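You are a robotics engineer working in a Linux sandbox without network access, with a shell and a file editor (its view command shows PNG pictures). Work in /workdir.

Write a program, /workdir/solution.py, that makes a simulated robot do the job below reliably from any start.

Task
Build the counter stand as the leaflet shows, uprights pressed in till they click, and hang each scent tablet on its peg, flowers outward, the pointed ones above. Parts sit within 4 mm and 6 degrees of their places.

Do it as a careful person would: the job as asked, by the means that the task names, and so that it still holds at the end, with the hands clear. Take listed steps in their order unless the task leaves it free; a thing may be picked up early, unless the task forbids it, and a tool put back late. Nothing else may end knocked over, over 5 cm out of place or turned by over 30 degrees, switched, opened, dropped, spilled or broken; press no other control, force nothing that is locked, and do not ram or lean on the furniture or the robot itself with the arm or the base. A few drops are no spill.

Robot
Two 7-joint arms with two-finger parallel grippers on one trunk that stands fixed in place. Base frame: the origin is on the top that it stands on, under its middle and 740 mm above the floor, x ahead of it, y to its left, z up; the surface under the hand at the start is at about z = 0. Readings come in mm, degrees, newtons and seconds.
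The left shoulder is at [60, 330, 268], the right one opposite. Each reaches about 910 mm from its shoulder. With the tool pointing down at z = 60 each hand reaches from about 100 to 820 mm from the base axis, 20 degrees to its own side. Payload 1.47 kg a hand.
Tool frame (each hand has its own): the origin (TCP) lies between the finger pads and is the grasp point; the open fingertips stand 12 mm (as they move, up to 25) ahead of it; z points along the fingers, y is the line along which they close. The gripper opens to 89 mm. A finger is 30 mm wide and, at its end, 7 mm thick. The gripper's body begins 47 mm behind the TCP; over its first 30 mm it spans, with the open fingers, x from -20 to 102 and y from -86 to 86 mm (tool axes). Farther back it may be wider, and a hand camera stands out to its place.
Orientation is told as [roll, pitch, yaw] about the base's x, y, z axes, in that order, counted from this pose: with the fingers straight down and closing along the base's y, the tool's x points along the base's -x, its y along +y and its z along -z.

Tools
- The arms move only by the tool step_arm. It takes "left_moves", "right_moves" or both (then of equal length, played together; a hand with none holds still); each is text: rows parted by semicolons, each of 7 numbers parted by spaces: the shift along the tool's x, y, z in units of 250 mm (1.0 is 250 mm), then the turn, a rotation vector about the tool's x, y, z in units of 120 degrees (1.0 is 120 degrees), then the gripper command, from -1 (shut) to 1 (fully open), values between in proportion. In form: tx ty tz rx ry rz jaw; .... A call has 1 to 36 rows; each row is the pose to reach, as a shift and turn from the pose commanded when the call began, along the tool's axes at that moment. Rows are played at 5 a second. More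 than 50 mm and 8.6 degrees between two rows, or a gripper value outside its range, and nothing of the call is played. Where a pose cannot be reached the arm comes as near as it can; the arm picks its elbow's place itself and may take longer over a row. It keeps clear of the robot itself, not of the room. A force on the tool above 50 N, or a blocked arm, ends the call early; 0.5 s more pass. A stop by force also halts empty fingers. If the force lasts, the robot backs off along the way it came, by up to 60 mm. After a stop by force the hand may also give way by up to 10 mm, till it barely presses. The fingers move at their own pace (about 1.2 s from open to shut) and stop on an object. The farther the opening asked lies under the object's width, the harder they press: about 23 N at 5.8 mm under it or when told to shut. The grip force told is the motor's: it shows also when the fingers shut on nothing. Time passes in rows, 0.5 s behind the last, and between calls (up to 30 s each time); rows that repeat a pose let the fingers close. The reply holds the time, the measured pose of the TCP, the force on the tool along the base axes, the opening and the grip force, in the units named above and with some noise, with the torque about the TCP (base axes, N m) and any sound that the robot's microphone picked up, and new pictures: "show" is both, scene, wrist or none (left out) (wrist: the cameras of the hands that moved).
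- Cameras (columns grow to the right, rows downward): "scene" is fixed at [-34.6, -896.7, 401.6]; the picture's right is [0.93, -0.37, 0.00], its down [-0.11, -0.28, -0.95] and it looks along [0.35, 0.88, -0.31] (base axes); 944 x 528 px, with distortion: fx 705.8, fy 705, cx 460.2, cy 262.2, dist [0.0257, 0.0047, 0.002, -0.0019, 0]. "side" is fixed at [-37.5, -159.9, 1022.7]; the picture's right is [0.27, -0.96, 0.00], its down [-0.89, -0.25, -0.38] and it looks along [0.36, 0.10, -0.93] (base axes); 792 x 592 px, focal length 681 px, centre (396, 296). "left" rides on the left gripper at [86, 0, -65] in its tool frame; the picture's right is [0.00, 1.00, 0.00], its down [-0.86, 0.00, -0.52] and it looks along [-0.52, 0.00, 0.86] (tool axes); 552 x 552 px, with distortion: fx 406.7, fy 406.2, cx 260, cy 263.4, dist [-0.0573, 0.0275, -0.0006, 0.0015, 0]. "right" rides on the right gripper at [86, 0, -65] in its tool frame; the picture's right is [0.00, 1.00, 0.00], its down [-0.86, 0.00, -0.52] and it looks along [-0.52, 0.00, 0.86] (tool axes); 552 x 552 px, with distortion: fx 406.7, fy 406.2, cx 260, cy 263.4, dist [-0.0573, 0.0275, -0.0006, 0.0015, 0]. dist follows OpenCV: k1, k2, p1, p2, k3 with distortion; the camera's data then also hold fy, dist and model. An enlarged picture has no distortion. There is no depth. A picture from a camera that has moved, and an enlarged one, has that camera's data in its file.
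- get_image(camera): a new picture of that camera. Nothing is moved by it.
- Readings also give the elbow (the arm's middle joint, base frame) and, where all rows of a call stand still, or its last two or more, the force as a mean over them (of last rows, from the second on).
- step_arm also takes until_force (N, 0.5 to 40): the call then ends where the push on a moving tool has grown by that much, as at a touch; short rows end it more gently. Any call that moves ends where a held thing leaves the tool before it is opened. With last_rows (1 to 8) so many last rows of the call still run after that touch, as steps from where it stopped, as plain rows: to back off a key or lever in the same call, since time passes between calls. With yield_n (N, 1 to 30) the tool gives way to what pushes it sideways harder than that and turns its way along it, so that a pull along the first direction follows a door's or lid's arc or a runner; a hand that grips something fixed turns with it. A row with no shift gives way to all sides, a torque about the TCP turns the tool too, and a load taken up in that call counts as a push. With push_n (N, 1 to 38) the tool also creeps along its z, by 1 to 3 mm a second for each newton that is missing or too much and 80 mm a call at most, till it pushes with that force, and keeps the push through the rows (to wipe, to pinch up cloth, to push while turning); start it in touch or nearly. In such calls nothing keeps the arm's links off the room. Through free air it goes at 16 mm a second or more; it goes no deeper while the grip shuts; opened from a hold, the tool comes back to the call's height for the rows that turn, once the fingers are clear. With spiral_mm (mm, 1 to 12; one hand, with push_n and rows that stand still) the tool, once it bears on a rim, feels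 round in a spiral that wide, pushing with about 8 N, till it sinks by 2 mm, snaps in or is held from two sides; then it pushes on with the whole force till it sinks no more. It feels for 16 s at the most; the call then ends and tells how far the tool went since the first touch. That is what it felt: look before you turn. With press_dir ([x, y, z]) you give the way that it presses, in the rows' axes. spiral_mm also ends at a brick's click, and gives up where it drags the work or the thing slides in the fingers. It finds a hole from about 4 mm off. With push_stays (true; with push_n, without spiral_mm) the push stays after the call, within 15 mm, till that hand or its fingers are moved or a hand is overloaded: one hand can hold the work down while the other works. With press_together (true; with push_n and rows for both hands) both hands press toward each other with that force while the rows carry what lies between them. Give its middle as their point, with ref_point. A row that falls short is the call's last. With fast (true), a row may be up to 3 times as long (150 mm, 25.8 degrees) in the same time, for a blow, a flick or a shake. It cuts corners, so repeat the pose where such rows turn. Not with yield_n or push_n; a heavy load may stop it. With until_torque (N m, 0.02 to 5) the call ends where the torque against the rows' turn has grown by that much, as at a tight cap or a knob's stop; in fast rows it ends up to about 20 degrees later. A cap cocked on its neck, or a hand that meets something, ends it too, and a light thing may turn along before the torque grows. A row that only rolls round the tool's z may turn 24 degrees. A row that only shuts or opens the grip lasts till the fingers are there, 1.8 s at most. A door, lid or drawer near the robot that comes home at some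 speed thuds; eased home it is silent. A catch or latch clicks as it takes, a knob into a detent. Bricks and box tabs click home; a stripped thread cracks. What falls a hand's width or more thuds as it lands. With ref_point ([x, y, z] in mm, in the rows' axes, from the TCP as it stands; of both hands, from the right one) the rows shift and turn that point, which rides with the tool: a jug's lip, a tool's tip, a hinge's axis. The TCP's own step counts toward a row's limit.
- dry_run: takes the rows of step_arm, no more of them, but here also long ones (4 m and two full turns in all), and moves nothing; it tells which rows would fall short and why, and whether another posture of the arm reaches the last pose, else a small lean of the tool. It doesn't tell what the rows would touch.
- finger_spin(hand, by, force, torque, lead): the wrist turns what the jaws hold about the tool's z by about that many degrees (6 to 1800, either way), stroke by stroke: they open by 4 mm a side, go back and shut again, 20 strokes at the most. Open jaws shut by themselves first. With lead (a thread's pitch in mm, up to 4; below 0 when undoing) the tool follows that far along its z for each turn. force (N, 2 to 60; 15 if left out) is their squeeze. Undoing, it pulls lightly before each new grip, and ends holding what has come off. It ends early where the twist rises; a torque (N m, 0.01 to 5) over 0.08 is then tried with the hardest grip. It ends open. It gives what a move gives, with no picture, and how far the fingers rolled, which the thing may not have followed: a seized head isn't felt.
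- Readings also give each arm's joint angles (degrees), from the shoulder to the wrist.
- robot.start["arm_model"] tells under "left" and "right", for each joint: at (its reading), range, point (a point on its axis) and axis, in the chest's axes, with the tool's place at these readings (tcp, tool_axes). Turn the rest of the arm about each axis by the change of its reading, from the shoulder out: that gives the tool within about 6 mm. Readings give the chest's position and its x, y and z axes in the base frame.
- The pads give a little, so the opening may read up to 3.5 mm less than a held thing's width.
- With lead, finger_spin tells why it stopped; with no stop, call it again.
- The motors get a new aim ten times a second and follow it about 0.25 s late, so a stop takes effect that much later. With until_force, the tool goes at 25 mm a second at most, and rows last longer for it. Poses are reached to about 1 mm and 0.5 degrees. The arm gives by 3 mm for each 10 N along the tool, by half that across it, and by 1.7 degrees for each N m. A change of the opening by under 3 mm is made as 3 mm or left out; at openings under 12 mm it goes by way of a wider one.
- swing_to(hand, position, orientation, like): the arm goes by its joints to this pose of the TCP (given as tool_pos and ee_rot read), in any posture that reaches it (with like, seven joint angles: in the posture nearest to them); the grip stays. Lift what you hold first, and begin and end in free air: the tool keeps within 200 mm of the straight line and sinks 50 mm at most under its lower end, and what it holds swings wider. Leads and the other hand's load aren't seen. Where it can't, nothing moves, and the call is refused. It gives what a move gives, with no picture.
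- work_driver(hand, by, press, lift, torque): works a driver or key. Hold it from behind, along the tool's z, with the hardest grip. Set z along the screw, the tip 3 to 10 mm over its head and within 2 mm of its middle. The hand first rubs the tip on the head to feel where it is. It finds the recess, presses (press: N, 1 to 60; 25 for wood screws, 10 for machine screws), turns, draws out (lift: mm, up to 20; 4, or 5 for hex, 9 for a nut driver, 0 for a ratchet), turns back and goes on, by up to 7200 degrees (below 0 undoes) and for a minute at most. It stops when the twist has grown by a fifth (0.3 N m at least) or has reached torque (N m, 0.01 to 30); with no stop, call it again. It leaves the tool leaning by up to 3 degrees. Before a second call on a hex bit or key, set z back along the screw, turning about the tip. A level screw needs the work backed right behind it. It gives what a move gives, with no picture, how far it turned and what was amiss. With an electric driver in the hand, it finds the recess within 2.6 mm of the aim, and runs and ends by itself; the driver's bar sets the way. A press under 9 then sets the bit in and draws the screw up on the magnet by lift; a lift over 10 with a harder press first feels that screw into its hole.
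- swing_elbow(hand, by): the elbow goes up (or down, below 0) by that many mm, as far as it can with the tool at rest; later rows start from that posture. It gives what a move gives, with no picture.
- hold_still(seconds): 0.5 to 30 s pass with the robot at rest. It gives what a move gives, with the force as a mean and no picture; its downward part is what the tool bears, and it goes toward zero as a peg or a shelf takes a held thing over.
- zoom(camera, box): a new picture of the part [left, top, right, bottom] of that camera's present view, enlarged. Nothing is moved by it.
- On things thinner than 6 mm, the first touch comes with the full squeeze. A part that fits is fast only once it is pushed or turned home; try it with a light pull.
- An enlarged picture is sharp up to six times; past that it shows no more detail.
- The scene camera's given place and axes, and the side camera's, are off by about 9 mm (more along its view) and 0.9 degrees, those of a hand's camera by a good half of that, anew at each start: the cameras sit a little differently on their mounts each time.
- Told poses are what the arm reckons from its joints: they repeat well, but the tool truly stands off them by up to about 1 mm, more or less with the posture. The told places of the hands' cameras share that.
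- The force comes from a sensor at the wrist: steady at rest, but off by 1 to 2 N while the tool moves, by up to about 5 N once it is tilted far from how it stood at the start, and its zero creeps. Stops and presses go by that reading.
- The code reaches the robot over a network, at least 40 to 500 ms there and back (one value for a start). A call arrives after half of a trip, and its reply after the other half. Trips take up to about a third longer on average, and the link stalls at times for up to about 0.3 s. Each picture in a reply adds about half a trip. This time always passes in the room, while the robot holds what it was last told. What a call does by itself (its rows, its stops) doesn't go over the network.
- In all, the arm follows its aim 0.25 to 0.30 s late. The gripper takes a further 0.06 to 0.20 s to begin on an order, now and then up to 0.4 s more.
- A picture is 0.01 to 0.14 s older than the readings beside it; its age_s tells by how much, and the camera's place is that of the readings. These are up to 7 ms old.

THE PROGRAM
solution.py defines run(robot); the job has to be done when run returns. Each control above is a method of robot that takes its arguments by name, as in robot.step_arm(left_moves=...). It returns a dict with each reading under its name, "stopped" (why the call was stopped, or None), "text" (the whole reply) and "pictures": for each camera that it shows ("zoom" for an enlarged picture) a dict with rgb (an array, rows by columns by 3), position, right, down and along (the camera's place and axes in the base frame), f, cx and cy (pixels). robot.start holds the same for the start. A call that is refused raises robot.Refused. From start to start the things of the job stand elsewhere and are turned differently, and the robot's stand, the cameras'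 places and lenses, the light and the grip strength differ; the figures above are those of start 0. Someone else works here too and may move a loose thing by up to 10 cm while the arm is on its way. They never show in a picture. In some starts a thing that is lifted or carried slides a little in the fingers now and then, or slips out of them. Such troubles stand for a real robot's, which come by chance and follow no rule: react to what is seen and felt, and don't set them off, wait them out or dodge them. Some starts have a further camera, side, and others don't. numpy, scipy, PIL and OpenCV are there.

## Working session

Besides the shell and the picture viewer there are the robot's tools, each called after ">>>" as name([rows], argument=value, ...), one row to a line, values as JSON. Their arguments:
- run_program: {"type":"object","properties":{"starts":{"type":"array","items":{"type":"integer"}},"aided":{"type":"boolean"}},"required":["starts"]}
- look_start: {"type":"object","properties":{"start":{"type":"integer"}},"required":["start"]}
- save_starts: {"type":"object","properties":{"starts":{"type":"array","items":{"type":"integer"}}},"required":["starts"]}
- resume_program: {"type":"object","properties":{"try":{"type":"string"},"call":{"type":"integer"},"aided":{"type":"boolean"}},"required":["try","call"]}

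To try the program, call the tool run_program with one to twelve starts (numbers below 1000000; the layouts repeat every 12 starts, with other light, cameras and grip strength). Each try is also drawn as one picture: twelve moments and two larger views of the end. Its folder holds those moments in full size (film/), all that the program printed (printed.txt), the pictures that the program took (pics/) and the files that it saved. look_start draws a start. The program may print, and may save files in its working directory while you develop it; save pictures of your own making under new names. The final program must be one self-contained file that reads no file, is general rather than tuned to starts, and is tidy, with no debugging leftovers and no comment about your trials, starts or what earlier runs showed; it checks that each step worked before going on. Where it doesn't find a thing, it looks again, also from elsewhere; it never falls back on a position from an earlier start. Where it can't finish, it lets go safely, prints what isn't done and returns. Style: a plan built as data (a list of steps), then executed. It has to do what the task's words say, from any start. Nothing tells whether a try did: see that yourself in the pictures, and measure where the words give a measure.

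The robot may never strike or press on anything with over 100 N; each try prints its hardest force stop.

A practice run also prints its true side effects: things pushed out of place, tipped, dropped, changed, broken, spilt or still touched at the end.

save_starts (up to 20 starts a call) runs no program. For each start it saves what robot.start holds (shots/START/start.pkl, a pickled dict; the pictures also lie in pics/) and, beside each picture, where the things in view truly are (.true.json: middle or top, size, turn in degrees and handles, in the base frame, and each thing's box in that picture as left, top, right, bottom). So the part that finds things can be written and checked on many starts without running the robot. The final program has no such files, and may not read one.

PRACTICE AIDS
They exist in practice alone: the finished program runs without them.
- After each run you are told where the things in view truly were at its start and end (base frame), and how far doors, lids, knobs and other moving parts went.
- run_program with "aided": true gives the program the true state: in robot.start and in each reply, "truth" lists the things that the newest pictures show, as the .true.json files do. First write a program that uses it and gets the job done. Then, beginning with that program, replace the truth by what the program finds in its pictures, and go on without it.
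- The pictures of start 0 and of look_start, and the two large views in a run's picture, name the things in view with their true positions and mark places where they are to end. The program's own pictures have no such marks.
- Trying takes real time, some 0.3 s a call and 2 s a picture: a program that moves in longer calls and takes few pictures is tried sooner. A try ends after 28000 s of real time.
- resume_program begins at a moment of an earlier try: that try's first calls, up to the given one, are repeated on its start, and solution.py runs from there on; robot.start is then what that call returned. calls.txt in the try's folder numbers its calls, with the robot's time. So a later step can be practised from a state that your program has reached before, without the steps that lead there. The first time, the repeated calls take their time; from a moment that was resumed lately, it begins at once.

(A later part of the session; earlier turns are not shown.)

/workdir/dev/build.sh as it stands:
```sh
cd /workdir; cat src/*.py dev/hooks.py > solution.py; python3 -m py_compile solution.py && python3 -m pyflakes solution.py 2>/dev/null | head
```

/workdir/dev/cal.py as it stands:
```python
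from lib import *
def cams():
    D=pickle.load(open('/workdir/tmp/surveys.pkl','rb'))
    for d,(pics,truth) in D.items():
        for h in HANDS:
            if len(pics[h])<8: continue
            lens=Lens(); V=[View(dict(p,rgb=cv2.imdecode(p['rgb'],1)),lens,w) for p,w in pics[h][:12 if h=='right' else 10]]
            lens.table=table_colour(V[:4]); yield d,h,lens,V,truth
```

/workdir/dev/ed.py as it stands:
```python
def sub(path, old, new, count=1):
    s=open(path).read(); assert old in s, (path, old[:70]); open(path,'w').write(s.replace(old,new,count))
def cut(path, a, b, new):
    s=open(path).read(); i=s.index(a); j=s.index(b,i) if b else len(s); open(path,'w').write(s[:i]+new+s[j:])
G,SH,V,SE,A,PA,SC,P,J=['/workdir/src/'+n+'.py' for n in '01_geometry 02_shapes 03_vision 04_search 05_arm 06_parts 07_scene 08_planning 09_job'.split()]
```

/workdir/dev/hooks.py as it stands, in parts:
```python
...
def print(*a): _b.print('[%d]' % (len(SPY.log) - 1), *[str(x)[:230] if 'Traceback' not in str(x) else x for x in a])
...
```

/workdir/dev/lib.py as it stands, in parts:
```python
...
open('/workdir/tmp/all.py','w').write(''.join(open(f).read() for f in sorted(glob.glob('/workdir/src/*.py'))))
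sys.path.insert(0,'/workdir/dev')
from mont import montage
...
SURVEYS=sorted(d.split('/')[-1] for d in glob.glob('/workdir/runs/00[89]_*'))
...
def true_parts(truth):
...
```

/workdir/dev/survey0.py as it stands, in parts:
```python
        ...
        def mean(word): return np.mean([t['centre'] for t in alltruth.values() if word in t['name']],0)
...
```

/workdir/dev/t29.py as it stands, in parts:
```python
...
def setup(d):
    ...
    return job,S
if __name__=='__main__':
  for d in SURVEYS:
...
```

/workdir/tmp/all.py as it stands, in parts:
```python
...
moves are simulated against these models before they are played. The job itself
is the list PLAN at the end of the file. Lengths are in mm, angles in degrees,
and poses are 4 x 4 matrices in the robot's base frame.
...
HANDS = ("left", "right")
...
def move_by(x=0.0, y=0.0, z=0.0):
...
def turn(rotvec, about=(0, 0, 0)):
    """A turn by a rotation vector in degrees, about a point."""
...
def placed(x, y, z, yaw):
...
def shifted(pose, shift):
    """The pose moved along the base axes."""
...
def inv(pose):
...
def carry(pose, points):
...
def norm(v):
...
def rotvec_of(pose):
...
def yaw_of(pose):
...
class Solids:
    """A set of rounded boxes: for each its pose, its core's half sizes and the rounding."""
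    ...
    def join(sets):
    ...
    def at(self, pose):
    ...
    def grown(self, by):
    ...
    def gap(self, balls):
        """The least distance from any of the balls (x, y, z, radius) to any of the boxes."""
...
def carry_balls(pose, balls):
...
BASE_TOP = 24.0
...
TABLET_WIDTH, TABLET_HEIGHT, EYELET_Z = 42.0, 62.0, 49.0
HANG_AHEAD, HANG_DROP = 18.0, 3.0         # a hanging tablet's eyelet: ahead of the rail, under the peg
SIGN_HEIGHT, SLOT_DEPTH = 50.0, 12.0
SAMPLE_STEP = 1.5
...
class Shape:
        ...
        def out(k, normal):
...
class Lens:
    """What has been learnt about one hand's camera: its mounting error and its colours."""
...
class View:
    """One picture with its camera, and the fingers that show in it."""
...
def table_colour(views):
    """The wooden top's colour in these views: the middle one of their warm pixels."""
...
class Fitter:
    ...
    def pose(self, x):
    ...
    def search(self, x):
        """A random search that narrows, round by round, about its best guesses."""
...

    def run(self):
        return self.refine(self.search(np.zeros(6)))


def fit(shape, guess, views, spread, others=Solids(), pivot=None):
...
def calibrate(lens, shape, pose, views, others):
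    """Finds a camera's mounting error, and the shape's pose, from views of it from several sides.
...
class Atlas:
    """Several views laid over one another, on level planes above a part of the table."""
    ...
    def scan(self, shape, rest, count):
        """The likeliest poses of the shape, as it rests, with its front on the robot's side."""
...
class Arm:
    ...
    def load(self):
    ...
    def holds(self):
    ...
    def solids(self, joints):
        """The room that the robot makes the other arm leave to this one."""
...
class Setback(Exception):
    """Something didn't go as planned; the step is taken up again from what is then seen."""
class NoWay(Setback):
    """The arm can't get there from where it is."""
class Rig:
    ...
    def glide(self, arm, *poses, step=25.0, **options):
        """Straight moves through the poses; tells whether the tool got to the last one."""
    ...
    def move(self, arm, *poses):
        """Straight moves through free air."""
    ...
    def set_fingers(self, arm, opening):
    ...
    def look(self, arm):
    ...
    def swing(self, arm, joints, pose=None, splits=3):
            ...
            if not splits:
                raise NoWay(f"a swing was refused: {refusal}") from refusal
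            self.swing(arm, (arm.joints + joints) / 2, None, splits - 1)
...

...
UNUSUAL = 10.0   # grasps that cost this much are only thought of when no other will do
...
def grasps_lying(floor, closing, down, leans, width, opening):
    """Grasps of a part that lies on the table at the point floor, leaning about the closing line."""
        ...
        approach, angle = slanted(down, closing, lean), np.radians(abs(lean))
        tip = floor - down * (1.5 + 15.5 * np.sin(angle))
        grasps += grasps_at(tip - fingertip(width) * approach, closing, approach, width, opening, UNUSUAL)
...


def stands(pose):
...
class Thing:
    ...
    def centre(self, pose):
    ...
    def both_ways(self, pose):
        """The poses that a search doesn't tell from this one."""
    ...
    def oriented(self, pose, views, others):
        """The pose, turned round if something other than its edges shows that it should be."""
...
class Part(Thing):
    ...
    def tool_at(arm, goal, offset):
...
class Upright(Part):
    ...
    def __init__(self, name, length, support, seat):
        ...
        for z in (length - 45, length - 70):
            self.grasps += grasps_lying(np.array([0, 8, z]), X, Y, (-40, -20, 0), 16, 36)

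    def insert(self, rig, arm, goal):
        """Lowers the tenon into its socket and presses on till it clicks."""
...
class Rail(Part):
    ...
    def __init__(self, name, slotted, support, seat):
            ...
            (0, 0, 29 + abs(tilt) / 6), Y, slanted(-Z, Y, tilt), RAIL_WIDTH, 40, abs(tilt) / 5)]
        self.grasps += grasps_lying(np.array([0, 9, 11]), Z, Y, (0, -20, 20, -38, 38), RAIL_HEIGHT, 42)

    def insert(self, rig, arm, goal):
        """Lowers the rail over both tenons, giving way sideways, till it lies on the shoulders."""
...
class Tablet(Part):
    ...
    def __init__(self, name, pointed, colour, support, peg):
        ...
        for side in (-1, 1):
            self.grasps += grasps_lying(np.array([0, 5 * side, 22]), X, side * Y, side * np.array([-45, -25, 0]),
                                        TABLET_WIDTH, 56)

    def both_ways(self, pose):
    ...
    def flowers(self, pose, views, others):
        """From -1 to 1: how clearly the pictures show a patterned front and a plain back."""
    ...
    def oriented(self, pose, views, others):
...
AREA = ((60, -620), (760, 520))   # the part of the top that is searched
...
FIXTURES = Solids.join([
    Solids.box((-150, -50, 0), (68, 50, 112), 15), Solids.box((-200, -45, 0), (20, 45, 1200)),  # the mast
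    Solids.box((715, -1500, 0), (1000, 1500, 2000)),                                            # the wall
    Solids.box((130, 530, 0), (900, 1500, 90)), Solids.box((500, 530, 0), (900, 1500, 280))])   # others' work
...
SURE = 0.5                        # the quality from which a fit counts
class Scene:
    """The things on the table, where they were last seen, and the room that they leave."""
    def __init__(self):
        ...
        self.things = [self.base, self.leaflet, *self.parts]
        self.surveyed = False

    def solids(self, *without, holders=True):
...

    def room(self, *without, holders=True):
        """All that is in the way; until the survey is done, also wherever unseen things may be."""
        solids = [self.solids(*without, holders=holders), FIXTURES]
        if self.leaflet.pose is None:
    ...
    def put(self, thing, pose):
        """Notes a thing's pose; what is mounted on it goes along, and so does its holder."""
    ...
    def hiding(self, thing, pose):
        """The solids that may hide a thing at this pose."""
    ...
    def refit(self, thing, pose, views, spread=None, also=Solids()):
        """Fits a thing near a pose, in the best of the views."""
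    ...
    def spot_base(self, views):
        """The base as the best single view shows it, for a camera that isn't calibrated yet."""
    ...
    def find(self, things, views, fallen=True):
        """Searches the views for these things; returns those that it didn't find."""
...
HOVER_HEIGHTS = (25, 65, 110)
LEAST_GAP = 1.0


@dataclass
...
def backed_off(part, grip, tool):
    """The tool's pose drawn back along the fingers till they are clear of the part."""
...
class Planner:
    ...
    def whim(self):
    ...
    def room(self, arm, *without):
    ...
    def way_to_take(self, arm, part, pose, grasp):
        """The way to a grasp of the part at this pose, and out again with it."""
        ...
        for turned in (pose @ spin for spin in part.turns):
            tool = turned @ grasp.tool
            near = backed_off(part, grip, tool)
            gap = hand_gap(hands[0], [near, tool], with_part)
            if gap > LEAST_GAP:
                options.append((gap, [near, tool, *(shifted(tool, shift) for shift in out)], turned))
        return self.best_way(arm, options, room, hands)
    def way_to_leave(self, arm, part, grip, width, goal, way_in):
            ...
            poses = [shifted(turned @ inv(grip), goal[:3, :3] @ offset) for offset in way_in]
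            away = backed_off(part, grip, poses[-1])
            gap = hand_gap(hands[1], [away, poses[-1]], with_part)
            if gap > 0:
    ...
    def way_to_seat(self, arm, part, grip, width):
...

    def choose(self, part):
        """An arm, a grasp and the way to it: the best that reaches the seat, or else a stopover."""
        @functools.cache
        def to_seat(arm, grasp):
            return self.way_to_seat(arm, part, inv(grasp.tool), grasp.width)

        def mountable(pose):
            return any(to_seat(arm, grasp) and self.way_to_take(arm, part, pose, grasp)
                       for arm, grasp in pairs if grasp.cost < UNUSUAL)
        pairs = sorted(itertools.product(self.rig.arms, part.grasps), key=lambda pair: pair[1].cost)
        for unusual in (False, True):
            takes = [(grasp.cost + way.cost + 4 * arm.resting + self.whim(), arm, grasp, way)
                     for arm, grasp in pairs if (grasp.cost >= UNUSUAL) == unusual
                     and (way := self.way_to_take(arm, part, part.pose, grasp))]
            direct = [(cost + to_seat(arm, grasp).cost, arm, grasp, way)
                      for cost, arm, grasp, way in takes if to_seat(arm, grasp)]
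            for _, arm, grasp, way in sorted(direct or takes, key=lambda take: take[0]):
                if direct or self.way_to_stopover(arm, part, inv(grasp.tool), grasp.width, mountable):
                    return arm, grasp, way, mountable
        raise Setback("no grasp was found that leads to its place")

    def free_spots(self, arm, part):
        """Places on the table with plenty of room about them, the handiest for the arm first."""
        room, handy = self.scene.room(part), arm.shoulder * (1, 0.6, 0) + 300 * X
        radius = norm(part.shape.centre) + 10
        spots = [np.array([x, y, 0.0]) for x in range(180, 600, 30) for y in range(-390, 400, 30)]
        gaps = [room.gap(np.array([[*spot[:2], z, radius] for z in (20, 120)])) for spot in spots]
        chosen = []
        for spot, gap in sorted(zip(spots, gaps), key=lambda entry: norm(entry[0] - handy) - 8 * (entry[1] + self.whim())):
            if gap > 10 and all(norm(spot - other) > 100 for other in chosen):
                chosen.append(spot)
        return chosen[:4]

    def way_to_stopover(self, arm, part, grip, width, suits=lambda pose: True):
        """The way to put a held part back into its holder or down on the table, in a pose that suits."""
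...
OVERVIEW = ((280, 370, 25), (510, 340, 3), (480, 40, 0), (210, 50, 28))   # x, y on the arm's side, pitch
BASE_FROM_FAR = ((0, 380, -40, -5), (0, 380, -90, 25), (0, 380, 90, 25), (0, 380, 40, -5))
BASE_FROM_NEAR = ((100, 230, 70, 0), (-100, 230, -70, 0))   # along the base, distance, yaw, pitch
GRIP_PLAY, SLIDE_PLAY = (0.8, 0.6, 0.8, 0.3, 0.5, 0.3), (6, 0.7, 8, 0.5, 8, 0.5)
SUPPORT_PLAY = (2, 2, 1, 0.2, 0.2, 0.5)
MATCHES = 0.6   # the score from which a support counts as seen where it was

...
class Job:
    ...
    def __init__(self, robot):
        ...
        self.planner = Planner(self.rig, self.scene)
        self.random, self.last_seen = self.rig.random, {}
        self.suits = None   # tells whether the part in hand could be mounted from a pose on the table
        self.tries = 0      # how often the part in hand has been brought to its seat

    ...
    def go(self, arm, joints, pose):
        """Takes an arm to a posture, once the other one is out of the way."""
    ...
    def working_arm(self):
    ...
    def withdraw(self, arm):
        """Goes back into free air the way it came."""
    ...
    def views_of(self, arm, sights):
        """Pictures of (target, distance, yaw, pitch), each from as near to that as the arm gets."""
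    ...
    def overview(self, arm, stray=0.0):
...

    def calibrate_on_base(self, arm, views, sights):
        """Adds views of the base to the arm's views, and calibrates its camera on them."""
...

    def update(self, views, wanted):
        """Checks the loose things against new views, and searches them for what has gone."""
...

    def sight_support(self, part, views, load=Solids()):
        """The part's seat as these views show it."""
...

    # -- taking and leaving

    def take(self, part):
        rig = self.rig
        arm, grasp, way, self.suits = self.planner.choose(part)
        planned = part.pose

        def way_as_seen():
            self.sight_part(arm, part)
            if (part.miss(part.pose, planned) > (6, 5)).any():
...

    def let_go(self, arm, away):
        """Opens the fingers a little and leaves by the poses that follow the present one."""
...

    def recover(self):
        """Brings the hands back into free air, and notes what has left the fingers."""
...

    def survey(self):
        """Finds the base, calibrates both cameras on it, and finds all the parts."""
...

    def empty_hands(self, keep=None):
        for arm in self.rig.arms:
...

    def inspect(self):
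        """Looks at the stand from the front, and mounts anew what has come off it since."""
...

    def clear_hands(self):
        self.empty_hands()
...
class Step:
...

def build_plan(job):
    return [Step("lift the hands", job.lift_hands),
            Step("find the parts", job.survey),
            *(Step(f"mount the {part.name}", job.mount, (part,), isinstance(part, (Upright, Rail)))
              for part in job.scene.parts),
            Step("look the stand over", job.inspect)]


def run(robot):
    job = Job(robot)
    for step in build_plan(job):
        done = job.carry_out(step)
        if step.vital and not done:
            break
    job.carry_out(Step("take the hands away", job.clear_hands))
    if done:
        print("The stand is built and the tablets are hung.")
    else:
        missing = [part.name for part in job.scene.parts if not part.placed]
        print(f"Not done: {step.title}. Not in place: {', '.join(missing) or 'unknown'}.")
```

```bash
cd /workdir; cp -r src tmp/src_0910; cat > tmp/e1.py <<'EOF'
import sys; sys.path.insert(0,'/workdir/dev')
from ed import *
sub(G,"is the list PLAN at the end of the file.","is the list of steps in build_plan.")
sub(SH,"SIGN_HEIGHT, SLOT_DEPTH = 50.0, 12.0","SIGN_HEIGHT, SLOT_DEPTH = 50.0, 9.0")
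sub(SC,'''    def room(self, *without, holders=True):''','''    def room(self, *without):''')
sub(SC,'''[self.solids(*without, holders=holders), FIXTURES]''','''[self.solids(*without), FIXTURES]''')

# ---- looking
sub(J,'''BASE_FROM_FAR = ((0, 380, -40, -5), (0, 380, -90, 25), (0, 380, 90, 25), (0, 380, 40, -5))
BASE_FROM_NEAR = ((100, 230, 70, 0), (-100, 230, -70, 0))   # along the base, distance, yaw, pitch
''','''ROUND_THE_BASE = ((-40, -5), (-90, 25), (90, 25), (40, -5))               # yaw, pitch
''')
sub(J,"MATCHES = 0.6   # the score from which a support counts as seen where it was","MATCHES = 0.6   # the score from which a thing counts as seen where it is expected")
cut(J,"    def calibrate_on_base(","    def update(","")
cut(J,"    def sight_support(","    # -- taking and leaving",'''    def sight_support(self, part, goal, views, load=Solids()):
        """The part's seat as these views show it; where they hardly show it, the goal stands."""
        scene, base = self.scene, self.scene.base

        def confirmed(thing, pose):
            found = scene.refit(thing, pose, views, SUPPORT_PLAY, load)
            if found.share > 0.2 and found.score < MATCHES:
                self.lose(base, base.centre(base.pose), f"the {thing.name} isn't where it was")
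            return found.pose if found.share > 0.05 and found.score > MATCHES else None
        seen = confirmed(base, base.pose)
        if seen is not None:
            goal = seen @ inv(base.pose) @ part.goal
            if (base.miss(seen, base.pose) > (2.5, 0.8)).any():
                scene.put(base, seen)
        seen = None if part.support is base else confirmed(part.support, goal @ inv(part.seat))
        return goal if seen is None else seen @ part.seat

    def sight_grip(self, arm, view):
        """Notes how the held part sits in the fingers; tells whether that could be made out."""
        part, others = arm.held, self.scene.solids(holders=False)
        if not arm.holds():
            raise Setback("it isn't in the fingers")
        best = None
        for spread in GRIP_PLAYS:
            found = fit(part.shape, view.tool @ arm.grip, [view], spread, others, view.tool)
            if best is None or found.score > best.score + 0.1:
                best = found
        if best.score > MATCHES:
            arm.grip = inv(view.tool) @ part.oriented(best.pose, [view], others)
        return best.score > MATCHES

    def check_seated(self, part, views):
        """Notes whether these views show the part in its seat."""
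        goal = self.sight_support(part, part.goal, views)
        found = self.scene.refit(part, goal, views, part.slack)
        if found.quality < SURE:
            self.lose(part, part.centre(goal), f"the {part.name} isn't to be seen in its place")
        miss = part.miss(found.pose, goal)
        part.placed = part.secure and (miss < part.tolerance).all()
        self.scene.put(part, part.goal if part.placed else found.pose)
        if not part.secure:
            raise Setback("it didn't click")
        if not part.placed:
            raise Setback(f"the {part.name} is {miss[0]:.1f} mm and {miss[1]:.1f} degrees off")

''')
sub(J,"GRIP_PLAY, SLIDE_PLAY = (0.8, 0.6, 0.8, 0.3, 0.5, 0.3), (6, 0.7, 8, 0.5, 8, 0.5)",
 "GRIP_PLAYS = ((0.8, 0.6, 0.8, 0.3, 0.5, 0.3), (6, 0.7, 8, 0.5, 8, 0.5))   # as it was taken, or slid")

cut(J,"    def let_go(","    def recover(",'''    def let_go(self, arm, pose, away):
        """Opens the fingers a little from the part at this pose, and leaves by the steps given."""
        self.rig.set_fingers(arm, arm.pinch + arm.held.release)
        arm.held.pose, arm.held = pose, None
        arm.way_out = [arm.aim @ step for step in away[::-1]]
        self.withdraw(arm)

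    @staticmethod
    def as_planned(planned, needed):
        change = inv(planned) @ needed
        if norm(change[:3, 3]) > 7 or norm(rotvec_of(change)) > 5:
            raise Setback("it sits otherwise than was planned for")

    def set_down(self, arm, way):
        """Stands the held part on the table or in its holder."""
        if way is None:
            raise Setback("there is no way to set it down")
        rig, part, (hover, high, low, end, *away) = self.rig, arm.held, way.poses
        self.go(arm, way.joints, hover)
        arm.way_out = [hover]
        rig.move(arm, high)
        arm.way_out.append(high)
        known = self.sight_grip(arm, rig.look(arm))
        landing = way.part_pose @ inv(arm.grip)
        self.as_planned(end, landing)
        rig.glide(arm, landing @ inv(end) @ low, step=4.0, until_force=5)
        rig.glide(arm, shifted(landing, -4 * Z), step=1.0, until_force=2.5)
        if not arm.holds() or known and arm.tool[2, 3] > landing[2, 3] + 5:
            part.home = None
            raise Setback("it couldn't be set down")
        self.let_go(arm, way.part_pose, [inv(end) @ pose for pose in away])
        self.sight_part(arm, part)

    def seat(self, arm, way):
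        """Brings the held part to its seat, by what the camera shows of both."""
        rig, part, (hover, *_, end, away, up) = self.rig, arm.held, way.poses
        goal, self.tries = part.goal, self.tries + 1
        arm.grip = arm.grip @ inv(way.part_pose) @ goal
        self.go(arm, way.joints, hover)
        arm.way_out = [hover]
        for offsets in (part.way_in[:2], part.way_in[1:2]):
            view = rig.look(arm)
            if not self.sight_grip(arm, view):
                raise Setback("it can't be made out in the fingers")
            goal = self.sight_support(part, goal, [view], part.shape.solids.at(arm.tool @ arm.grip))
            self.as_planned(end, part.tool_at(arm, goal, part.way_in[-1]))
            arm.aim = arm.tool
            for offset in offsets:
                (rig.move if offset is part.way_in[0] else rig.ease)(arm, part.tool_at(arm, goal, offset))
                arm.way_out.append(arm.aim)
        part.insert(rig, arm, goal)
        if not arm.holds():
            raise Setback("it isn't in the fingers")
        self.let_go(arm, arm.tool @ arm.grip, [inv(end) @ away, inv(end) @ up])
        self.check_seated(part, [rig.look(arm)])

''')

cut(J,"    def survey(","    def empty_hands(",'''    def calibrate_camera(self, arm):
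        """Looks over the arm's side of the table, and calibrates its camera on the base."""
        scene, base = self.scene, self.scene.base
        views = self.overview(arm, 0 if arm.lens.table is None else 30)
        arm.lens.table = table_colour(views)
        if base.pose is None:
            scene.spot_base(views)
        if base.pose is None:
            raise Setback("the base wasn't found")
        views += self.views_of(arm, [(carry(base.pose, BASE_TOP * Z), 380, *angles) for angles in ROUND_THE_BASE])
        base.pose = calibrate(arm.lens, base.shape, base.pose, views, scene.solids(base))
        if base.pose is None:
            raise Setback("the base isn't where it was first seen")
        self.views += views
        scene.find([thing for thing in scene.tall if thing.pose is None], self.views, fallen=False)

    def survey(self):
        """Finds all the parts, with a closer look at the tablets."""
        scene, things = self.scene, [self.scene.leaflet, *self.scene.parts]
        scene.find([thing for thing in things if thing.pose is None], self.views, fallen=False)
        tablets = [part.pose[:3, 3] for part in scene.parts if isinstance(part, Tablet) and part.pose is not None]
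        if tablets:
            middle, stray = np.median(tablets, 0) + 35 * Z, 5 * self.planner.whim()
            arm = min(self.rig.arms, key=lambda arm: norm(arm.shoulder - middle))
            self.views += self.views_of(arm, [(middle, 330, yaw + stray, 10) for yaw in (-50, 20)])
        missing = scene.find(things, self.views, fallen=False)
        if missing:
            self.views = self.views[-16:] + [view for arm in self.rig.arms for view in self.overview(arm, 30)]
            raise Setback("not found: " + ", ".join(thing.name for thing in missing))
        scene.surveyed, self.views = True, []

''')
sub(J,"        self.random, self.last_seen = self.rig.random, {}\n","        self.random, self.last_seen = self.rig.random, {}\n        self.views = []     # the pictures of the table as it was found\n")
sub(SC,"        self.surveyed = False\n","        self.tall = [self.leaflet, *(part for part in self.parts if isinstance(part, Upright))]\n        self.surveyed = False\n")
cut(J,"    def inspect(","    def clear_hands(",'''    def inspect(self, parts):
        """Looks at the stand from the front, and mounts anew what isn't in its place."""
        base = self.scene.base
        for part in parts:
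            if not part.placed:
                self.mount(part)
        if base.pose is None:
            self.search(base)
        height = np.mean([part.centre(part.goal)[2] for part in parts])
        views = self.views_of(self.working_arm(), [
            (carry(base.pose, (x, 0, height)), 340, yaw_of(base.pose) + 90 + x / 3, -20) for x in (-50, 50)])
        for part in parts:
            self.check_seated(part, views)

''')
cut(J,"def build_plan(","def run(",'''def build_plan(job):
    parts = job.scene.parts
    uprights, rails, arched, pointed, sign = parts[:4], parts[4:6], parts[6:10], parts[10:14], parts[14:]

    def mounting(group, vital):
        return [Step(f"mount the {part.name}", job.mount, (part,), vital) for part in group]
    return [Step("lift the hands", job.lift_hands),
            *(Step(f"calibrate the {arm.name} camera", job.calibrate_camera, (arm,)) for arm in job.rig.arms),
            Step("find the parts", job.survey),
            *mounting(uprights + rails, True),
            *mounting(arched, False),
            Step("check the lower row", job.inspect, (arched,), False),
            *mounting(pointed, False),
            Step("check the upper row", job.inspect, (pointed,), False),
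            *mounting(sign, False),
            Step("look the stand over", job.inspect, (arched + pointed + sign,))]


''')
EOF
python3 tmp/e1.py && sh dev/build.sh; cat dev/t40.py dev/t52.py | head -60; cut -c1-170 runs/016_start108/printed.txt | tail -32
```

```text
from lib import *
ks=[int(a) for a in sys.argv[2:]]; ims=[]
for k,r,v,S,truth in looks(sys.argv[1],ks):
    if k not in ks: continue
    part=S.by[r['part']] if r['part'] else None; fs=[]
    if r['held']:
        part=S.by[r['held']]
        still,slid=(fit(part.shape,v.tool@r['grip'],[v],sp,pivot=v.tool) for sp in (GRIP_PLAY,SLIDE_PLAY))
        for n,f in(('still',still),('slid',slid)):
            e=inv(v.tool)@f.pose; print(k,n,'score %.2f tint %.2f share %.2f'%(f.score,f.tint,f.share),(e-r['grip'])[:3,3],rotvec_of(e@inv(r['grip'])))
        fs.append(still)
        load=part.shape.solids.at(r['tool']@r['grip'])
        for t in {S.base,part.support}:
            f=S.refit(t,t.pose,[v],SUPPORT_PLAY,load); fs.append(f); print(k,t.name,'score %.2f tint %.2f share %.2f'%(f.score,f.tint,f.share),(f.pose-t.pose)[:3,3],rotvec_of(f.pose@inv(t.pose)))
    elif part and part.pose is not None:
        f=S.refit(part,part.pose,[v]); fs.append(f); print(k,part.name,'score %.2f tint %.2f share %.2f'%(f.score,f.tint,f.share),desc(part.pose),'->',desc(f.pose),part.miss(f.pose,part.pose))
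        t=min(truth,key=lambda t:norm(np.array(t['centre'])-part.centre(f.pose))); print('    truth',t['name'],t['centre'],t['yaw'],t['foot_top_z'])
    im=overlay(v,fs,1); cv2.putText(im,str(k),(5,20),0,.7,(0,0,255),2); ims.append(im)
while len(ims)%3: ims.append(ims[0]*0)
cv2.imwrite('tmp/a.png',np.vstack([np.hstack(ims[i:i+3]) for i in range(0,len(ims),3)]))
from lib import *
f1=lambda v:' '.join('%5.1f'%x for x in v)
for d in sys.argv[1:]:
  for k,r,v,S,truth in looks(d):
    if not r['held'] or r['caller']!='seat': continue
    p=S.by[r['held']]; spins=(np.eye(4),turn(180*Z))
    n,g=min(((n,inv(g.tool)@spin) for n,g in enumerate(p.grasps) for spin in spins[:1+isinstance(p,Sign)]),key=lambda e:norm((e[1]-r['grip'])[:3,2])*50+norm((e[1]-r['grip'])[:3,3])+(0 if isinstance(p,Upright) else 50*norm((e[1]-r['grip'])[:3,0])))
    others=S.solids(p,holders=False); o='%4d %-22s %s g%-2d'%(k,p.name,r['arm'][0],n)
    for sp in (GRIP_PLAY,SLIDE_PLAY):
        f=fit(p.shape,v.tool@g,[v],sp,others,pivot=v.tool); e=inv(v.tool)@f.pose
        o+=' | s%.2f t%.2f %s %s'%(f.score,f.tint,f1(p.centre(e)-p.centre(g)),f1(rotvec_of(e@inv(g))[1:2]))
    if isinstance(p,Tablet): o+=' fl %.2f'%p.flowers(f.pose,[v],others)
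    print(o,flush=True)
[624] mount the purple pointed tablet: it sits otherwise than was planned for
[647] mount the purple pointed tablet: it sits otherwise than was planned for
[670] mount the purple pointed tablet: it sits otherwise than was planned for
[693] mount the purple pointed tablet: it can't be made out in the fingers
[700] mount the purple pointed tablet: it can't be made out in the fingers
[707] mount the purple pointed tablet: it can't be made out in the fingers
[714] mount the purple pointed tablet: it can't be made out in the fingers
[737] mount the purple pointed tablet: it sits otherwise than was planned for
[777] mount the green pointed tablet: it sits otherwise than was planned for
[800] mount the green pointed tablet: it sits otherwise than was planned for
[823] mount the green pointed tablet: it sits otherwise than was planned for
[846] mount the green pointed tablet: it can't be made out in the fingers
[869] mount the green pointed tablet: it can't be made out in the fingers
[876] mount the green pointed tablet: it can't be made out in the fingers
[880] mount the green pointed tablet: the slotted rail isn't where it was
[893] mount the green pointed tablet: it can't be made out in the fingers
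[916] mount the green pointed tablet: the base isn't where it was
[961]    swing off [-61.8  -1.1  38.4  72.6 -10.2  68.4  79.3] [-17.9  -0.3  17.5  -0.2   0.8   0.   -0.5]
[991]    swing off [ 62.6   2.3   0.  104.6 -10.7  68.8  68.6] [-20.3   0.   20.7   0.1  -0.8   0.2   0.6]
[995] mount the pink pointed tablet: it sits otherwise than was planned for
[1031] mount the yellow pointed tablet: it stands otherwise than was planned for
[1033] mount the yellow pointed tablet: no clear way was found for the arm
[1043] mount the yellow pointed tablet: it stands otherwise than was planned for
[1063] mount the yellow pointed tablet: it can't be made out in the fingers
[1088] mount the yellow pointed tablet: the base isn't where it was
[1169] look the stand over: it stands otherwise than was planned for
[1203] look the stand over: it sits otherwise than was planned for
[1228] look the stand over: it sits otherwise than was planned for
[1241] look the stand over: it stands otherwise than was planned for
[1256] look the stand over: it sits otherwise than was planned for
[1299] The stand is built and the tablets are hung.
[1299] robot time 3033.3 cpu 478
```

```bash
cd /workdir; cat > tmp/e2.py <<'EOF'
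import sys; sys.path.insert(0,'/workdir/dev')
from ed import *
sub(PA,'''            self.grasps += grasps_lying(np.array([0, 5 * side, 22]), X, side * Y, side * np.array([-45, -25, 0]),
                                        TABLET_WIDTH, 56)
''','''            leans = side * np.array([-48, -36, -20, 0, 20, 40])
            self.grasps += grasps_lying((0, 5 * side, 22), X, side * Y, leans, TABLET_WIDTH, 56)
            self.grasps += grasps_lying((0, 5 * side, 31), Z, side * Y, (0, -25, 25), TABLET_HEIGHT, 76)
            self.grasps += grasps_lying((-side, 0, 25), Y, side * X, (0, -25, 25), 10, 24)
''')
sub(PA,"        tip = floor - down * (1.5","        tip = np.array(floor) - down * (1.5")
sub(PA,"grasps_lying(np.array([0, 8, z]), X","grasps_lying((0, 8, z), X")
sub(PA,"grasps_lying(np.array([0, 9, 11]), Z","grasps_lying((0, 9, 11), Z")
sub(P,'''            tool = turned @ grasp.tool
            near = backed_off(part, grip, tool)
''','''            tool = turned @ grasp.tool
            if tool[2, 2] > LEVEL:
                continue
            near = backed_off(part, grip, tool)
''')
sub(P,'''            away = backed_off(part, grip, poses[-1])
''','''            if poses[-1][2, 2] > LEVEL:
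                continue
            away = backed_off(part, grip, poses[-1])
''')
sub(P,"LEAST_GAP = 1.0\n","LEAST_GAP = 1.0\nLEVEL = 0.1   # the most that the fingers may point upward\n")
cut(P,"    def choose(","    def free_spots(",'''    def choose(self, part):
        """An arm, a grasp and the way to it, with the test that a stopover has to pass.

        Best is a grasp that reaches the seat. Else the part is first set down so that one
        does, or at least so that it can be stood up.
        """
        @functools.cache
        def to_seat(arm, grasp):
            return self.way_to_seat(arm, part, inv(grasp.tool), grasp.width)

        @functools.cache
        def takes(unusual):
            return [(grasp.cost + way.cost + 4 * arm.resting + self.whim(), arm, grasp, way)
                    for arm, grasp in pairs if (grasp.cost >= UNUSUAL) == unusual
                    and (way := self.way_to_take(arm, part, part.pose, grasp))]

        def mountable(pose):
            return any(to_seat(arm, grasp) and self.way_to_take(arm, part, pose, grasp)
                       for arm, grasp in pairs if grasp.cost < UNUSUAL or not stands(part.pose))

        def raisable(pose):
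            return any(self.way_to_take(arm, part, pose, grasp) for arm, grasp in pairs if grasp.tool[2, 2] < -0.6)
        pairs = sorted(itertools.product(self.rig.arms, part.grasps), key=lambda pair: pair[1].cost)
        for suits, unusual in itertools.product((mountable, raisable), (False, True)):
            direct = [(cost + to_seat(arm, grasp).cost, arm, grasp, way)
                      for cost, arm, grasp, way in takes(unusual) if to_seat(arm, grasp)]
            for _, arm, grasp, way in sorted(direct or takes(unusual), key=lambda take: take[0]):
                if direct or self.way_to_stopover(arm, part, inv(grasp.tool), grasp.width, suits):
                    return arm, grasp, way, suits
        raise Unreachable("no grasp was found that leads to its place")

''')
sub(P,"if grasp.cost < UNUSUAL or not stands(part.pose))","if grasp.cost < UNUSUAL)")
sub(P,"raise Unreachable(","raise NoWay(")
sub(P,'''        spots = [np.array([x, y, 0.0]) for x in range(180, 600, 30) for y in range(-390, 400, 30)]
''','''        spots = [np.array([x, y, 0.0]) for x in range(180, 600, 30) for y in range(-390, 400, 30)
                 if np.hypot(x - arm.shoulder[0], abs(y) - abs(arm.shoulder[1])) > 170]
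''')
sub(J,'''        arm, grasp, way, self.suits = self.planner.choose(part)
''','''        try:
            arm, grasp, way, self.suits = self.planner.choose(part)
        except NoWay as why:
            self.lose(part, part.centre(part.pose), why)
''')
EOF
python3 tmp/e2.py && sh dev/build.sh
cat > dev/mc.py <<'EOF'
# Monte Carlo: can the planner bring a fallen part to its seat?   mc.py kind seed count
from t29 import *
def chain(job,p):
    pl,S=job.planner,job.scene; out=[]
    for n in range(4):
        try: arm,g,w,suits=pl.choose(p)
        except Setback: return out+['NONE']
        for a in job.rig.arms: a.resting=a is not arm
        arm.joints=w.joints; out.append('%s%d'%(arm.name[0],p.grasps.index(g)))
        p.pose=None
        if pl.way_to_seat(arm,p,inv(g.tool),g.width): return out+['ok']
        st=pl.way_to_stopover(arm,p,inv(g.tool),g.width,suits)
        if st is None: return out+['NOSTOP']
        p.pose=st.part_pose; out.append('up' if stands(p.pose) else 'lie')
    return out+['LOOP']
def case(kind,seed):
    rnd=np.random.default_rng(seed); d=SURVEYS[rnd.integers(len(SURVEYS))]
    job,S=setup(d); n=int(rnd.choice({'t':range(6,14),'u':range(4),'r':(4,5),'s':(14,)}[kind[0]]))
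    for q in S.parts[:n]: q.placed=True; S.put(q,q.goal)
    p=S.parts[n]; a,b=p.centre(p.pose),p.centre(p.goal); p.pose=None
    rest=p.rests[int(kind[1:] or 0)]; solids=S.solids()
    for _ in range(500):
        at=a+(b-a)*rnd.random()+rnd.normal(size=3)*50
        pose=placed(at[0],at[1],0,rnd.uniform(-180,180))@move_by(*-(carry(rest,p.shape.centre)*(1,1,0)))@rest
        if kind[0] in 'ts' and rnd.random()<.5: pose=pose@turn(180*Z)
        c=carry(inv(S.base.pose),p.centre(pose))
        if abs(c[0])<140 and abs(c[1])<48: pose=shifted(pose,24*Z)
        if Solids.join([solids,FIXTURES,*(a.column.grown(-25) for a in job.rig.arms)]).gap(carry_balls(pose,p.shape.balls))>-.2: break
    p.pose=pose; return d,job,S,p
if __name__=='__main__':
    kind=sys.argv[1]
    for seed in range(int(sys.argv[2]),int(sys.argv[2])+int(sys.argv[3])):
        d,job,S,p=case(kind,seed); c=p.centre(p.pose); g=S.solids(p).gap(carry_balls(p.pose,p.shape.balls)+(0,0,3,0)); t=time.process_time()
        print(kind,seed,d[4:],p.name,c.round(),'gap %.0f'%g,' '.join(chain(job,p)),'%.0fs'%(time.process_time()-t),flush=True)
EOF
export OMP_NUM_THREADS=1; (timeout 500 python3 dev/mc.py t0 0 25 > tmp/mc_a.txt 2>&1 &); 
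cat > dev/t54.py <<'EOF'
# survey on recorded views, without the near ones
from cal import *
import itertools
for d,g in itertools.groupby(cams(),key=lambda e:e[0]):
    if sys.argv[1:] and d not in sys.argv[1:]: continue
    S=Scene(); views=[]; t=time.process_time(); close=[]
    for _,h,lens,V,truth in g:
        if S.base.pose is None: S.spot_base(V[:4])
        S.base.pose=calibrate(lens,S.base.shape,S.base.pose,V[:8],S.solids(S.base)); views+=V[:8]; close=V[10:12]
        S.find([t for t in S.tall if t.pose is None],views,fallen=False)
    things=[S.leaflet,*S.parts]
    m1=S.find([t for t in things if t.pose is None],views,fallen=False)
    m2=S.find(things,views+close,fallen=False)
    o=''
    T=[t for t in truth]
    for p in S.parts:
        if p.pose is None: continue
        word='tablet' if isinstance(p,Tablet) else 'upright' if isinstance(p,Upright) else 'rail' if isinstance(p,Rail) else 'sign'
        c=p.centre(p.pose) if word!='rail' else carry(p.pose,(0,-13,11))
        e=min(((norm((np.array(t['centre'])-c)[:2]),t['name']) for t in T if word in t['name']),default=(0,p.name))
        if e[0]>3 or word=='tablet' and e[1].split()[0] not in p.name: o+=' %s %.0f %s;'%(p.name,*e)
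    fl=[p.flowers(p.pose,views+close,S.hiding(p,p.pose)) for p in S.parts[6:14] if p.pose is not None]
    print(d,len(close),'first',[t.name for t in m1],'then',[t.name for t in m2],o,np.round(fl,1),'%.0fs'%(time.process_time()-t),flush=True)
EOF
timeout 560 python3 dev/t54.py; cat tmp/mc_a.txt
```

```text
010_start3 0 first [] then []  [0.2 0.3 0.7 0.1 0.  0.2 0.5 0.7] 51s
010_start8 2 first ['pink arched tablet'] then ['blue arched tablet']  [0.7 0.7 0.8 0.5 0.8 0.7 0.8] 48s
011_start100 2 first [] then ['green pointed tablet']  [0.8 0.6 0.9 0.7 0.5 0.7 0.9] 53s
011_start102 0 first ['leaflet', 'blue arched tablet', 'purple pointed tablet'] then ['leaflet', 'blue arched tablet', 'purple pointed tablet']  pink arched tablet 23 arched scent tablet; yellow arched tablet 11 arched scent tablet; green arched tablet 8 pointed scent tablet; green pointed tablet 3 arched scent tablet; [0.2 0.  0.  0.  0.1 0.3] 36s
011_start104 2 first [] then ['right tall upright']  left tall upright 4 tall upright; [0.7 0.4 0.9 0.7 0.1 0.8 0.7 0.8] 55s
011_start105 2 first ['green pointed tablet'] then ['blue arched tablet', 'green pointed tablet', 'yellow pointed tablet']  [0.8 0.7 0.8 0.6 0.7] 49s
011_start106 2 first [] then []  [0.7 0.1 0.8 0.7 0.  0.7 0.2 0.7] 48s
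011_start107 2 first [] then []  [0.4 0.  0.7 0.4 0.2 0.7 0.3 0.4] 49s
011_start96 2 first ['yellow arched tablet'] then []  [0.6 0.2 0.8 0.1 0.1 0.7 0.2 0.7] 45s
011_start97 0 first [] then []  pink arched tablet 6 arched scent tablet; green arched tablet 6 arched scent tablet; purple pointed tablet 19 pointed scent tablet; green pointed tablet 5 pointed scent tablet; [0.  0.  0.4 0.  0.  0.  0.  0. ] 36s
016_start108 2 first [] then []  [0.5 0.  0.7 0.2 0.  0.6 0.3 0.6] 48s
t0 0 start22 green pointed tablet [ 372. -119.    5.] gap 1 l72 ok 1s
t0 1 start17 purple pointed tablet [388.   2.  29.] gap 3 NONE 0s
t0 2 start22 blue arched tablet [351. -23.  29.] gap 3 NONE 0s
t0 3 start21 pink arched tablet [349. -85.  29.] gap 3 NONE 0s
t0 4 start20 yellow pointed tablet [456. -75.   5.] gap 12 r72 ok 2s
t0 5 start20 pink pointed tablet [357.  19.  29.] gap 3 NONE 0s
t0 6 start17 purple pointed tablet [ 121. -207.    5.] gap 27 r72 ok 1s
t0 7 start23 green pointed tablet [365.  42.  29.] gap 3 NONE 0s
t0 8 start20 blue arched tablet [261.  25.   5.] gap 10 NONE 5s
t0 9 start17 pink pointed tablet [ 192. -176.    5.] gap 40 r77 ok 2s
t0 10 start21 yellow pointed tablet [ 356. -122.   29.] gap 0 NONE 0s
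t0 11 start12 yellow arched tablet [ 194. -210.    5.] gap 27 l71 ok 2s
t0 12 start19 blue arched tablet [386. -26.  29.] gap 3 NONE 0s
t0 13 start22 pink pointed tablet [413.  16.  29.] gap 3 NONE 0s
t0 14 start12 pink pointed tablet [ 333. -153.   29.] gap 3 NONE 0s
t0 15 start23 green pointed tablet [263. -42.   5.] gap 7 l73 ok 1s
t0 16 start18 purple pointed tablet [ 297. -215.   29.] gap 3 NONE 0s
t0 17 start20 pink pointed tablet [475.  71.   5.] gap 32 r63 lie r20 up r4 ok 9s
t0 18 start22 green arched tablet [368.  33.  29.] gap 3 NONE 0s
t0 19 start19 green arched tablet [ 468. -177.    5.] gap 7 NONE 0s
t0 20 start22 blue arched tablet [238. -63.   5.] gap 28 l72 ok 2s
t0 21 start14 pink pointed tablet [266. -59.   5.] gap 11 l63 lie l93 up l1 ok 15s
t0 22 start21 blue arched tablet [ 351. -115.   29.] gap 3 NONE 0s
t0 23 start15 green pointed tablet [ 387. -206.    5.] gap 14 l84 lie l71 ok 11s
t0 24 start16 blue arched tablet [406. -76.  29.] gap 3 NONE 0s
```

```bash
cd /workdir; export OMP_NUM_THREADS=1; cat > dev/t55.py <<'EOF'
# caches calibrated survey views
from cal import *
import itertools
out={}
for d,g in itertools.groupby(cams(),key=lambda e:e[0]):
    S=Scene(); e={}
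    for _,h,lens,V,truth in g:
        if S.base.pose is None: S.spot_base(V[:4])
        S.base.pose=calibrate(lens,S.base.shape,S.base.pose,V[:8],S.solids(S.base)); e[h]=lens.error
    if len(e)==2: out[d]=(e,S.base.pose)
pickle.dump(out,open('tmp/calibs.pkl','wb')); print(list(out))
EOF
cat >> dev/cal.py <<'EOF'
def surveys(names=None):
    D=pickle.load(open('/workdir/tmp/surveys.pkl','rb')); C=pickle.load(open('/workdir/tmp/calibs.pkl','rb'))
    for d,(errors,base) in C.items():
        if names and not any(d.endswith('start'+n) for n in names): continue
        pics,truth=D[d]; views=[]
        for h in HANDS:
            lens=Lens(); lens.error=errors[h]; V=[View(dict(p,rgb=cv2.imdecode(p['rgb'],1)),lens,w) for p,w in pics[h][:8]+(pics[h][10:12] if h=='right' else [])]
            lens.table=table_colour(V[:4]); views+=V[:8]; close=V[8:]
        S=Scene(); S.base.pose=base
        yield d,S,views,close,truth
EOF
timeout 570 python3 dev/t55.py
```

```text
['010_start3', '010_start8', '011_start100', '011_start104', '011_start105', '011_start106', '011_start107', '011_start96', '016_start108', '016_start109', '016_start110', '016_start113', '016_start114', '016_start119']
```

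```bash
cd /workdir; export OMP_NUM_THREADS=1; cat > dev/t56.py <<'EOF'
from cal import *
for d,S,views,close,truth in surveys(sys.argv[1:]):
    V=views+close; atlas=Atlas(V,*AREA)
    TT=[t for t in truth if 'tablet' in t['name'] or 'upright' in t['name']]
    print(d)
    for p in [S.parts[0],S.parts[2]]+S.parts[6:14]:
        o=''
        for seed in atlas.scan(p.shape,p.supplied,p.guesses):
            f=max((S.refit(p,q,V) for q in p.both_ways(seed)),key=lambda f:f.quality)
            t=min(TT,key=lambda t:norm((np.array(t['centre'])-p.centre(f.pose))[:2]))
            o+=' | %s %.0f/%.0f s%.2f t%.2f'%(t['name'][:3],norm((np.array(t['centre'])-p.centre(seed))[:2]),norm((np.array(t['centre'])-p.centre(f.pose))[:2]),f.score,f.tint)
        print('  %-20s'%p.name[:20],o)
EOF
python3 dev/t56.py 8 104 > tmp/o1.txt & python3 dev/t56.py 100 105 > tmp/o2.txt; wait; cat tmp/o1.txt tmp/o2.txt
```

```text
010_start8
  left tall upright     | tal 5/2 s0.90 t0.93 | tal 9/0 s0.97 t0.96 | tal 30/19 s0.54 t0.52 | sho 5/1 s0.52 t0.43 | tal 29/20 s0.37 t0.53
  left short upright    | sho 4/1 s0.94 t0.86 | sho 9/0 s0.87 t0.96 | tal 5/1 s0.76 t0.98 | tal 5/1 s0.64 t0.95 | tal 57/62 s0.39 t0.66
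  pink arched tablet    | poi 6/2 s0.51 t0.69 | arc 6/1 s0.82 t0.93 | arc 378/384 s0.24 t0.94
  yellow arched tablet  | arc 5/1 s0.94 t0.96 | poi 6/1 s0.57 t0.61 | arc 30/34 s0.14 t0.32
  blue arched tablet    | arc 9/3 s0.49 t0.76 | arc 265/257 s0.76 t0.03 | poi 331/335 s0.42 t0.87
  green arched tablet   | arc 7/2 s0.83 t0.92 | poi 6/1 s0.53 t0.62 | poi 402/409 s0.44 t0.87
  purple pointed table  | poi 1/1 s0.91 t0.97 | arc 294/292 s0.38 t0.61 | arc 315/317 s0.43 t0.79
  green pointed tablet  | arc 7/2 s0.45 t0.65 | poi 9/2 s0.65 t0.93 | poi 24/25 s0.34 t0.44
  pink pointed tablet   | poi 6/2 s0.84 t0.97 | arc 9/4 s0.40 t0.65 | arc 380/383 s0.30 t0.92
  yellow pointed table  | arc 5/2 s0.63 t0.96 | poi 7/1 s0.73 t0.92 | arc 31/28 s0.30 t0.33
011_start104
  left tall upright     | tal 5/3 s0.71 t0.83 | tal 4/4 s0.84 t0.89 | tal 23/5 s0.89 t0.89 | tal 69/66 s0.34 t0.50 | sho 3/5 s0.42 t0.51
  left short upright    | sho 4/3 s0.73 t0.82 | tal 11/3 s0.72 t0.98 | tal 5/3 s0.76 t0.96 | sho 6/3 s0.90 t0.97 | tal 77/70 s0.48 t0.69
  pink arched tablet    | poi 2/1 s0.60 t0.72 | arc 6/1 s0.89 t0.98 | arc 376/382 s0.42 t0.92
  yellow arched tablet  | arc 4/0 s0.74 t0.89 | poi 4/1 s0.61 t0.48 | arc 26/23 s0.48 t0.56
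  blue arched tablet    | arc 4/0 s0.89 t0.96 | poi 328/331 s0.41 t0.87 | poi 337/339 s0.33 t0.78
  green arched tablet   | arc 3/1 s0.94 t0.93 | poi 0/1 s0.50 t0.53 | poi 402/405 s0.59 t0.75
  purple pointed table  | poi 2/0 s0.98 t0.93 | arc 283/289 s0.35 t0.95 | arc 312/315 s0.69 t0.82
  green pointed tablet  | arc 3/0 s0.54 t0.96 | poi 6/1 s0.60 t0.92 | arc 31/25 s0.32 t0.32
  pink pointed tablet   | poi 2/0 s0.83 t0.83 | arc 6/1 s0.72 t0.97 | arc 380/380 s0.36 t0.92
  yellow pointed table  | arc 4/2 s0.73 t0.96 | poi 4/0 s0.86 t0.88 | arc 28/15 s0.53 t0.66
011_start100
  left tall upright     | tal 3/1 s0.98 t0.95 | tal 4/1 s0.92 t0.93 | sho 3/1 s0.58 t0.41 | tal 21/1 s0.98 t0.95 | sho 1/2 s0.47 t0.44
  left short upright    | sho 5/2 s0.96 t0.98 | sho 2/1 s0.95 t0.75 | tal 3/0 s0.70 t0.92 | tal 1/1 s0.63 t0.94 | poi 149/148 s0.50 t0.15
  pink arched tablet    | poi 4/0 s0.49 t0.52 | arc 4/1 s0.85 t0.92 | poi 26/18 s0.35 t0.43
  yellow arched tablet  | arc 1/1 s0.95 t0.91 | poi 3/1 s0.63 t0.60 | arc 31/22 s0.20 t0.43
  blue arched tablet    | arc 4/1 s0.88 t0.93 | poi 318/316 s0.48 t0.64 | poi 309/307 s0.29 t0.64
  green arched tablet   | arc 4/0 s0.83 t0.95 | poi 6/2 s0.44 t0.54 | poi 20/15 s0.37 t0.44
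  purple pointed table  | poi 3/1 s0.96 t0.88 | poi 28/17 s0.28 t0.45
  green pointed tablet  | arc 4/0 s0.62 t0.95 | poi 6/2 s0.44 t0.66 | poi 20/16 s0.31 t0.44
  pink pointed tablet   | poi 4/1 s0.81 t0.94 | arc 4/1 s0.69 t0.94 | poi 26/20 s0.36 t0.42
  yellow pointed table  | arc 1/0 s0.63 t0.93 | poi 4/1 s0.90 t0.94 | arc 30/21 s0.35 t0.42
011_start105
  left tall upright     | tal 6/2 s0.91 t0.96 | tal 4/1 s0.95 t0.93 | sho 1/1 s0.42 t0.45 | sho 1/0 s0.51 t0.42 | tal 29/18 s0.52 t0.45
  left short upright    | sho 3/1 s0.91 t0.98 | sho 3/1 s0.88 t0.94 | tal 3/2 s0.70 t0.98 | tal 1/1 s0.65 t0.96 | poi 119/120 s0.54 t0.15
  pink arched tablet    | poi 3/1 s0.63 t0.52 | arc 5/1 s0.88 t0.94 | arc 26/14 s0.31 t0.51
  yellow arched tablet  | arc 3/0 s0.84 t0.93 | poi 5/2 s0.48 t0.56 | arc 28/25 s0.28 t0.32
  blue arched tablet    | arc 9/3 s0.39 t0.60 | arc 22/20 s0.39 t0.43 | poi 355/356 s0.40 t0.81
  green arched tablet   | arc 6/0 s0.85 t0.97 | poi 4/1 s0.56 t0.70 | arc 25/19 s0.27 t0.43
  purple pointed table  | poi 4/1 s0.86 t0.86 | poi 33/21 s0.30 t0.43 | poi 27/19 s0.28 t0.43
  green pointed tablet  | arc 6/1 s0.61 t0.97 | poi 8/2 s0.41 t0.65 | poi 18/15 s0.42 t0.39
  pink pointed tablet   | poi 3/1 s0.82 t0.95 | arc 5/1 s0.64 t0.94 | poi 27/25 s0.28 t0.16
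  yellow pointed table  | arc 4/1 s0.68 t0.92 | poi 7/3 s0.40 t0.55 | arc 26/16 s0.41 t0.44
```

```bash
cd /workdir; export OMP_NUM_THREADS=1; cat > dev/t57.py <<'EOF'
from cal import *
for d,S,views,close,truth in surveys(sys.argv[1:]):
    V=views+close; atlas=Atlas(V,*AREA); P=true_parts(truth); o=''
    for p in S.parts[6:14]:
        q=next(q for n,_,q in P if n in p.name)
        seed=min(atlas.scan(p.shape,p.supplied,p.guesses),key=lambda s:norm((s-q)[:3,3])); e=inv(q)@seed
        o+=' | %3.0f %3.0f %3.0f'%(e[0,3],e[1,3],(yaw_of(e)+90)%180-90)
    print(d[4:].ljust(9),o,'base',(S.base.pose-next(q for n,_,q in P if n=='base'))[:2,3].round(1),flush=True)
EOF
python3 dev/t57.py 8 104 100 105 106 107 96 > tmp/o1.txt & python3 dev/t57.py 3 108 109 110 113 114 119 > tmp/o2.txt; wait; cat tmp/o1.txt tmp/o2.txt
```

```text
start8     |   6   2 -19 |  -1   5   8 |  -6   6  26 |   6   3 -19 |   1   0  -1 |   8   6 -19 |   5   4 -10 |  -3   6  17 base [-0.  -1.7]
start100   |   4   2  -6 |  -1  -0  -6 |   3   2 -15 |   3   2  -6 |  -3  -0  -6 |  -2   6  30 |  -4   1  -6 |  -0   4   3 base [-1.2 -0.5]
start104   |  -2   6   8 |  -3   1 -10 |   1   4  -1 |   0   3   8 |  -2  -1   8 |   6   2 -19 |  -1   2 -10 |   1   4   8 base [-0.  -0.5]
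start105   |   4   3  -2 |  -2   2  -2 |   7   6 -29 |   5   4  -2 |   3  -2  -2 |  -7   4  43 |  -3  -0  -2 |  -5   5  34 base [-0.6  0.3]
start106   |  -4   2  -3 |  -3  -1  -3 |   2  -0   6 |  -4   1  15 |   3  -3  -3 |  -5   2   6 |   0   0  -3 |  -4   2  -3 base [-0.7  1. ]
start107   |   1   0  -5 |   1  -3  -5 |   3   3  -5 |  -1   3   4 |  -1  -1   4 |  -2   1   4 |   4   1   4 |   6  -2  -5 base [-0.6 -2.2]
start96    |   6   2   0 |  -4  -1 -18 |   4   5   0 |  -1   1   0 |   1  -1 -18 |   5   4   0 |   3  -1   0 |   3   4   0 base [ 0.5 -0.1]
start3     |   0   3   6 |  -4  -0 -12 |  -3   6   6 |   6   3   6 |   2   1 -12 |   4   4   6 |  -0   1  -3 |   3   4   6 base [-0.4  0.2]
start108   |   6   2   0 |  -1  -0   0 |  -5   3   9 |  -1   1   0 |  -2   2   0 |   5   4   0 |   6  -0   0 |  -2   3   0 base [-0.8 -0. ]
start109   |   1   2  12 |  -2   1  -6 |  -4   3   3 |   0   0  -6 |   1  -2  -6 |  -7   4  39 |  -3   1  -6 |  -3   3   3 base [-0.8 -0.7]
start110   |   1  -1 -10 |   2   2  -1 |   2   3  -1 |   1  -2  -1 |  -2   0  -1 |   5   3  -1 |  -4   2  -1 |  -7   3  26 base [-0.4 -1.2]
start113   |   5   2  -5 |   1  -0  -5 |   5  -1   4 |  -3   2   4 |  -1   0  -5 |   6   2  -5 |  -4  -2   4 |  -2   1   4 base [-0.7 -2.2]
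start114   |   5   2  -2 |  -5   0  -2 |   4   1  -2 |   6   2  -2 |   0  -1  -2 |   5   3 -20 |   4  -1  -2 |   1   2   7 base [0.5 1.1]
start119   |   1   0  -5 |   1  -3   4 |   3   3  -5 |  -1  -0  -5 |   2  -1   4 |   1   4   4 |   4   1  -5 |  -3   1  -5 base [ 0.5 -0.1]
```

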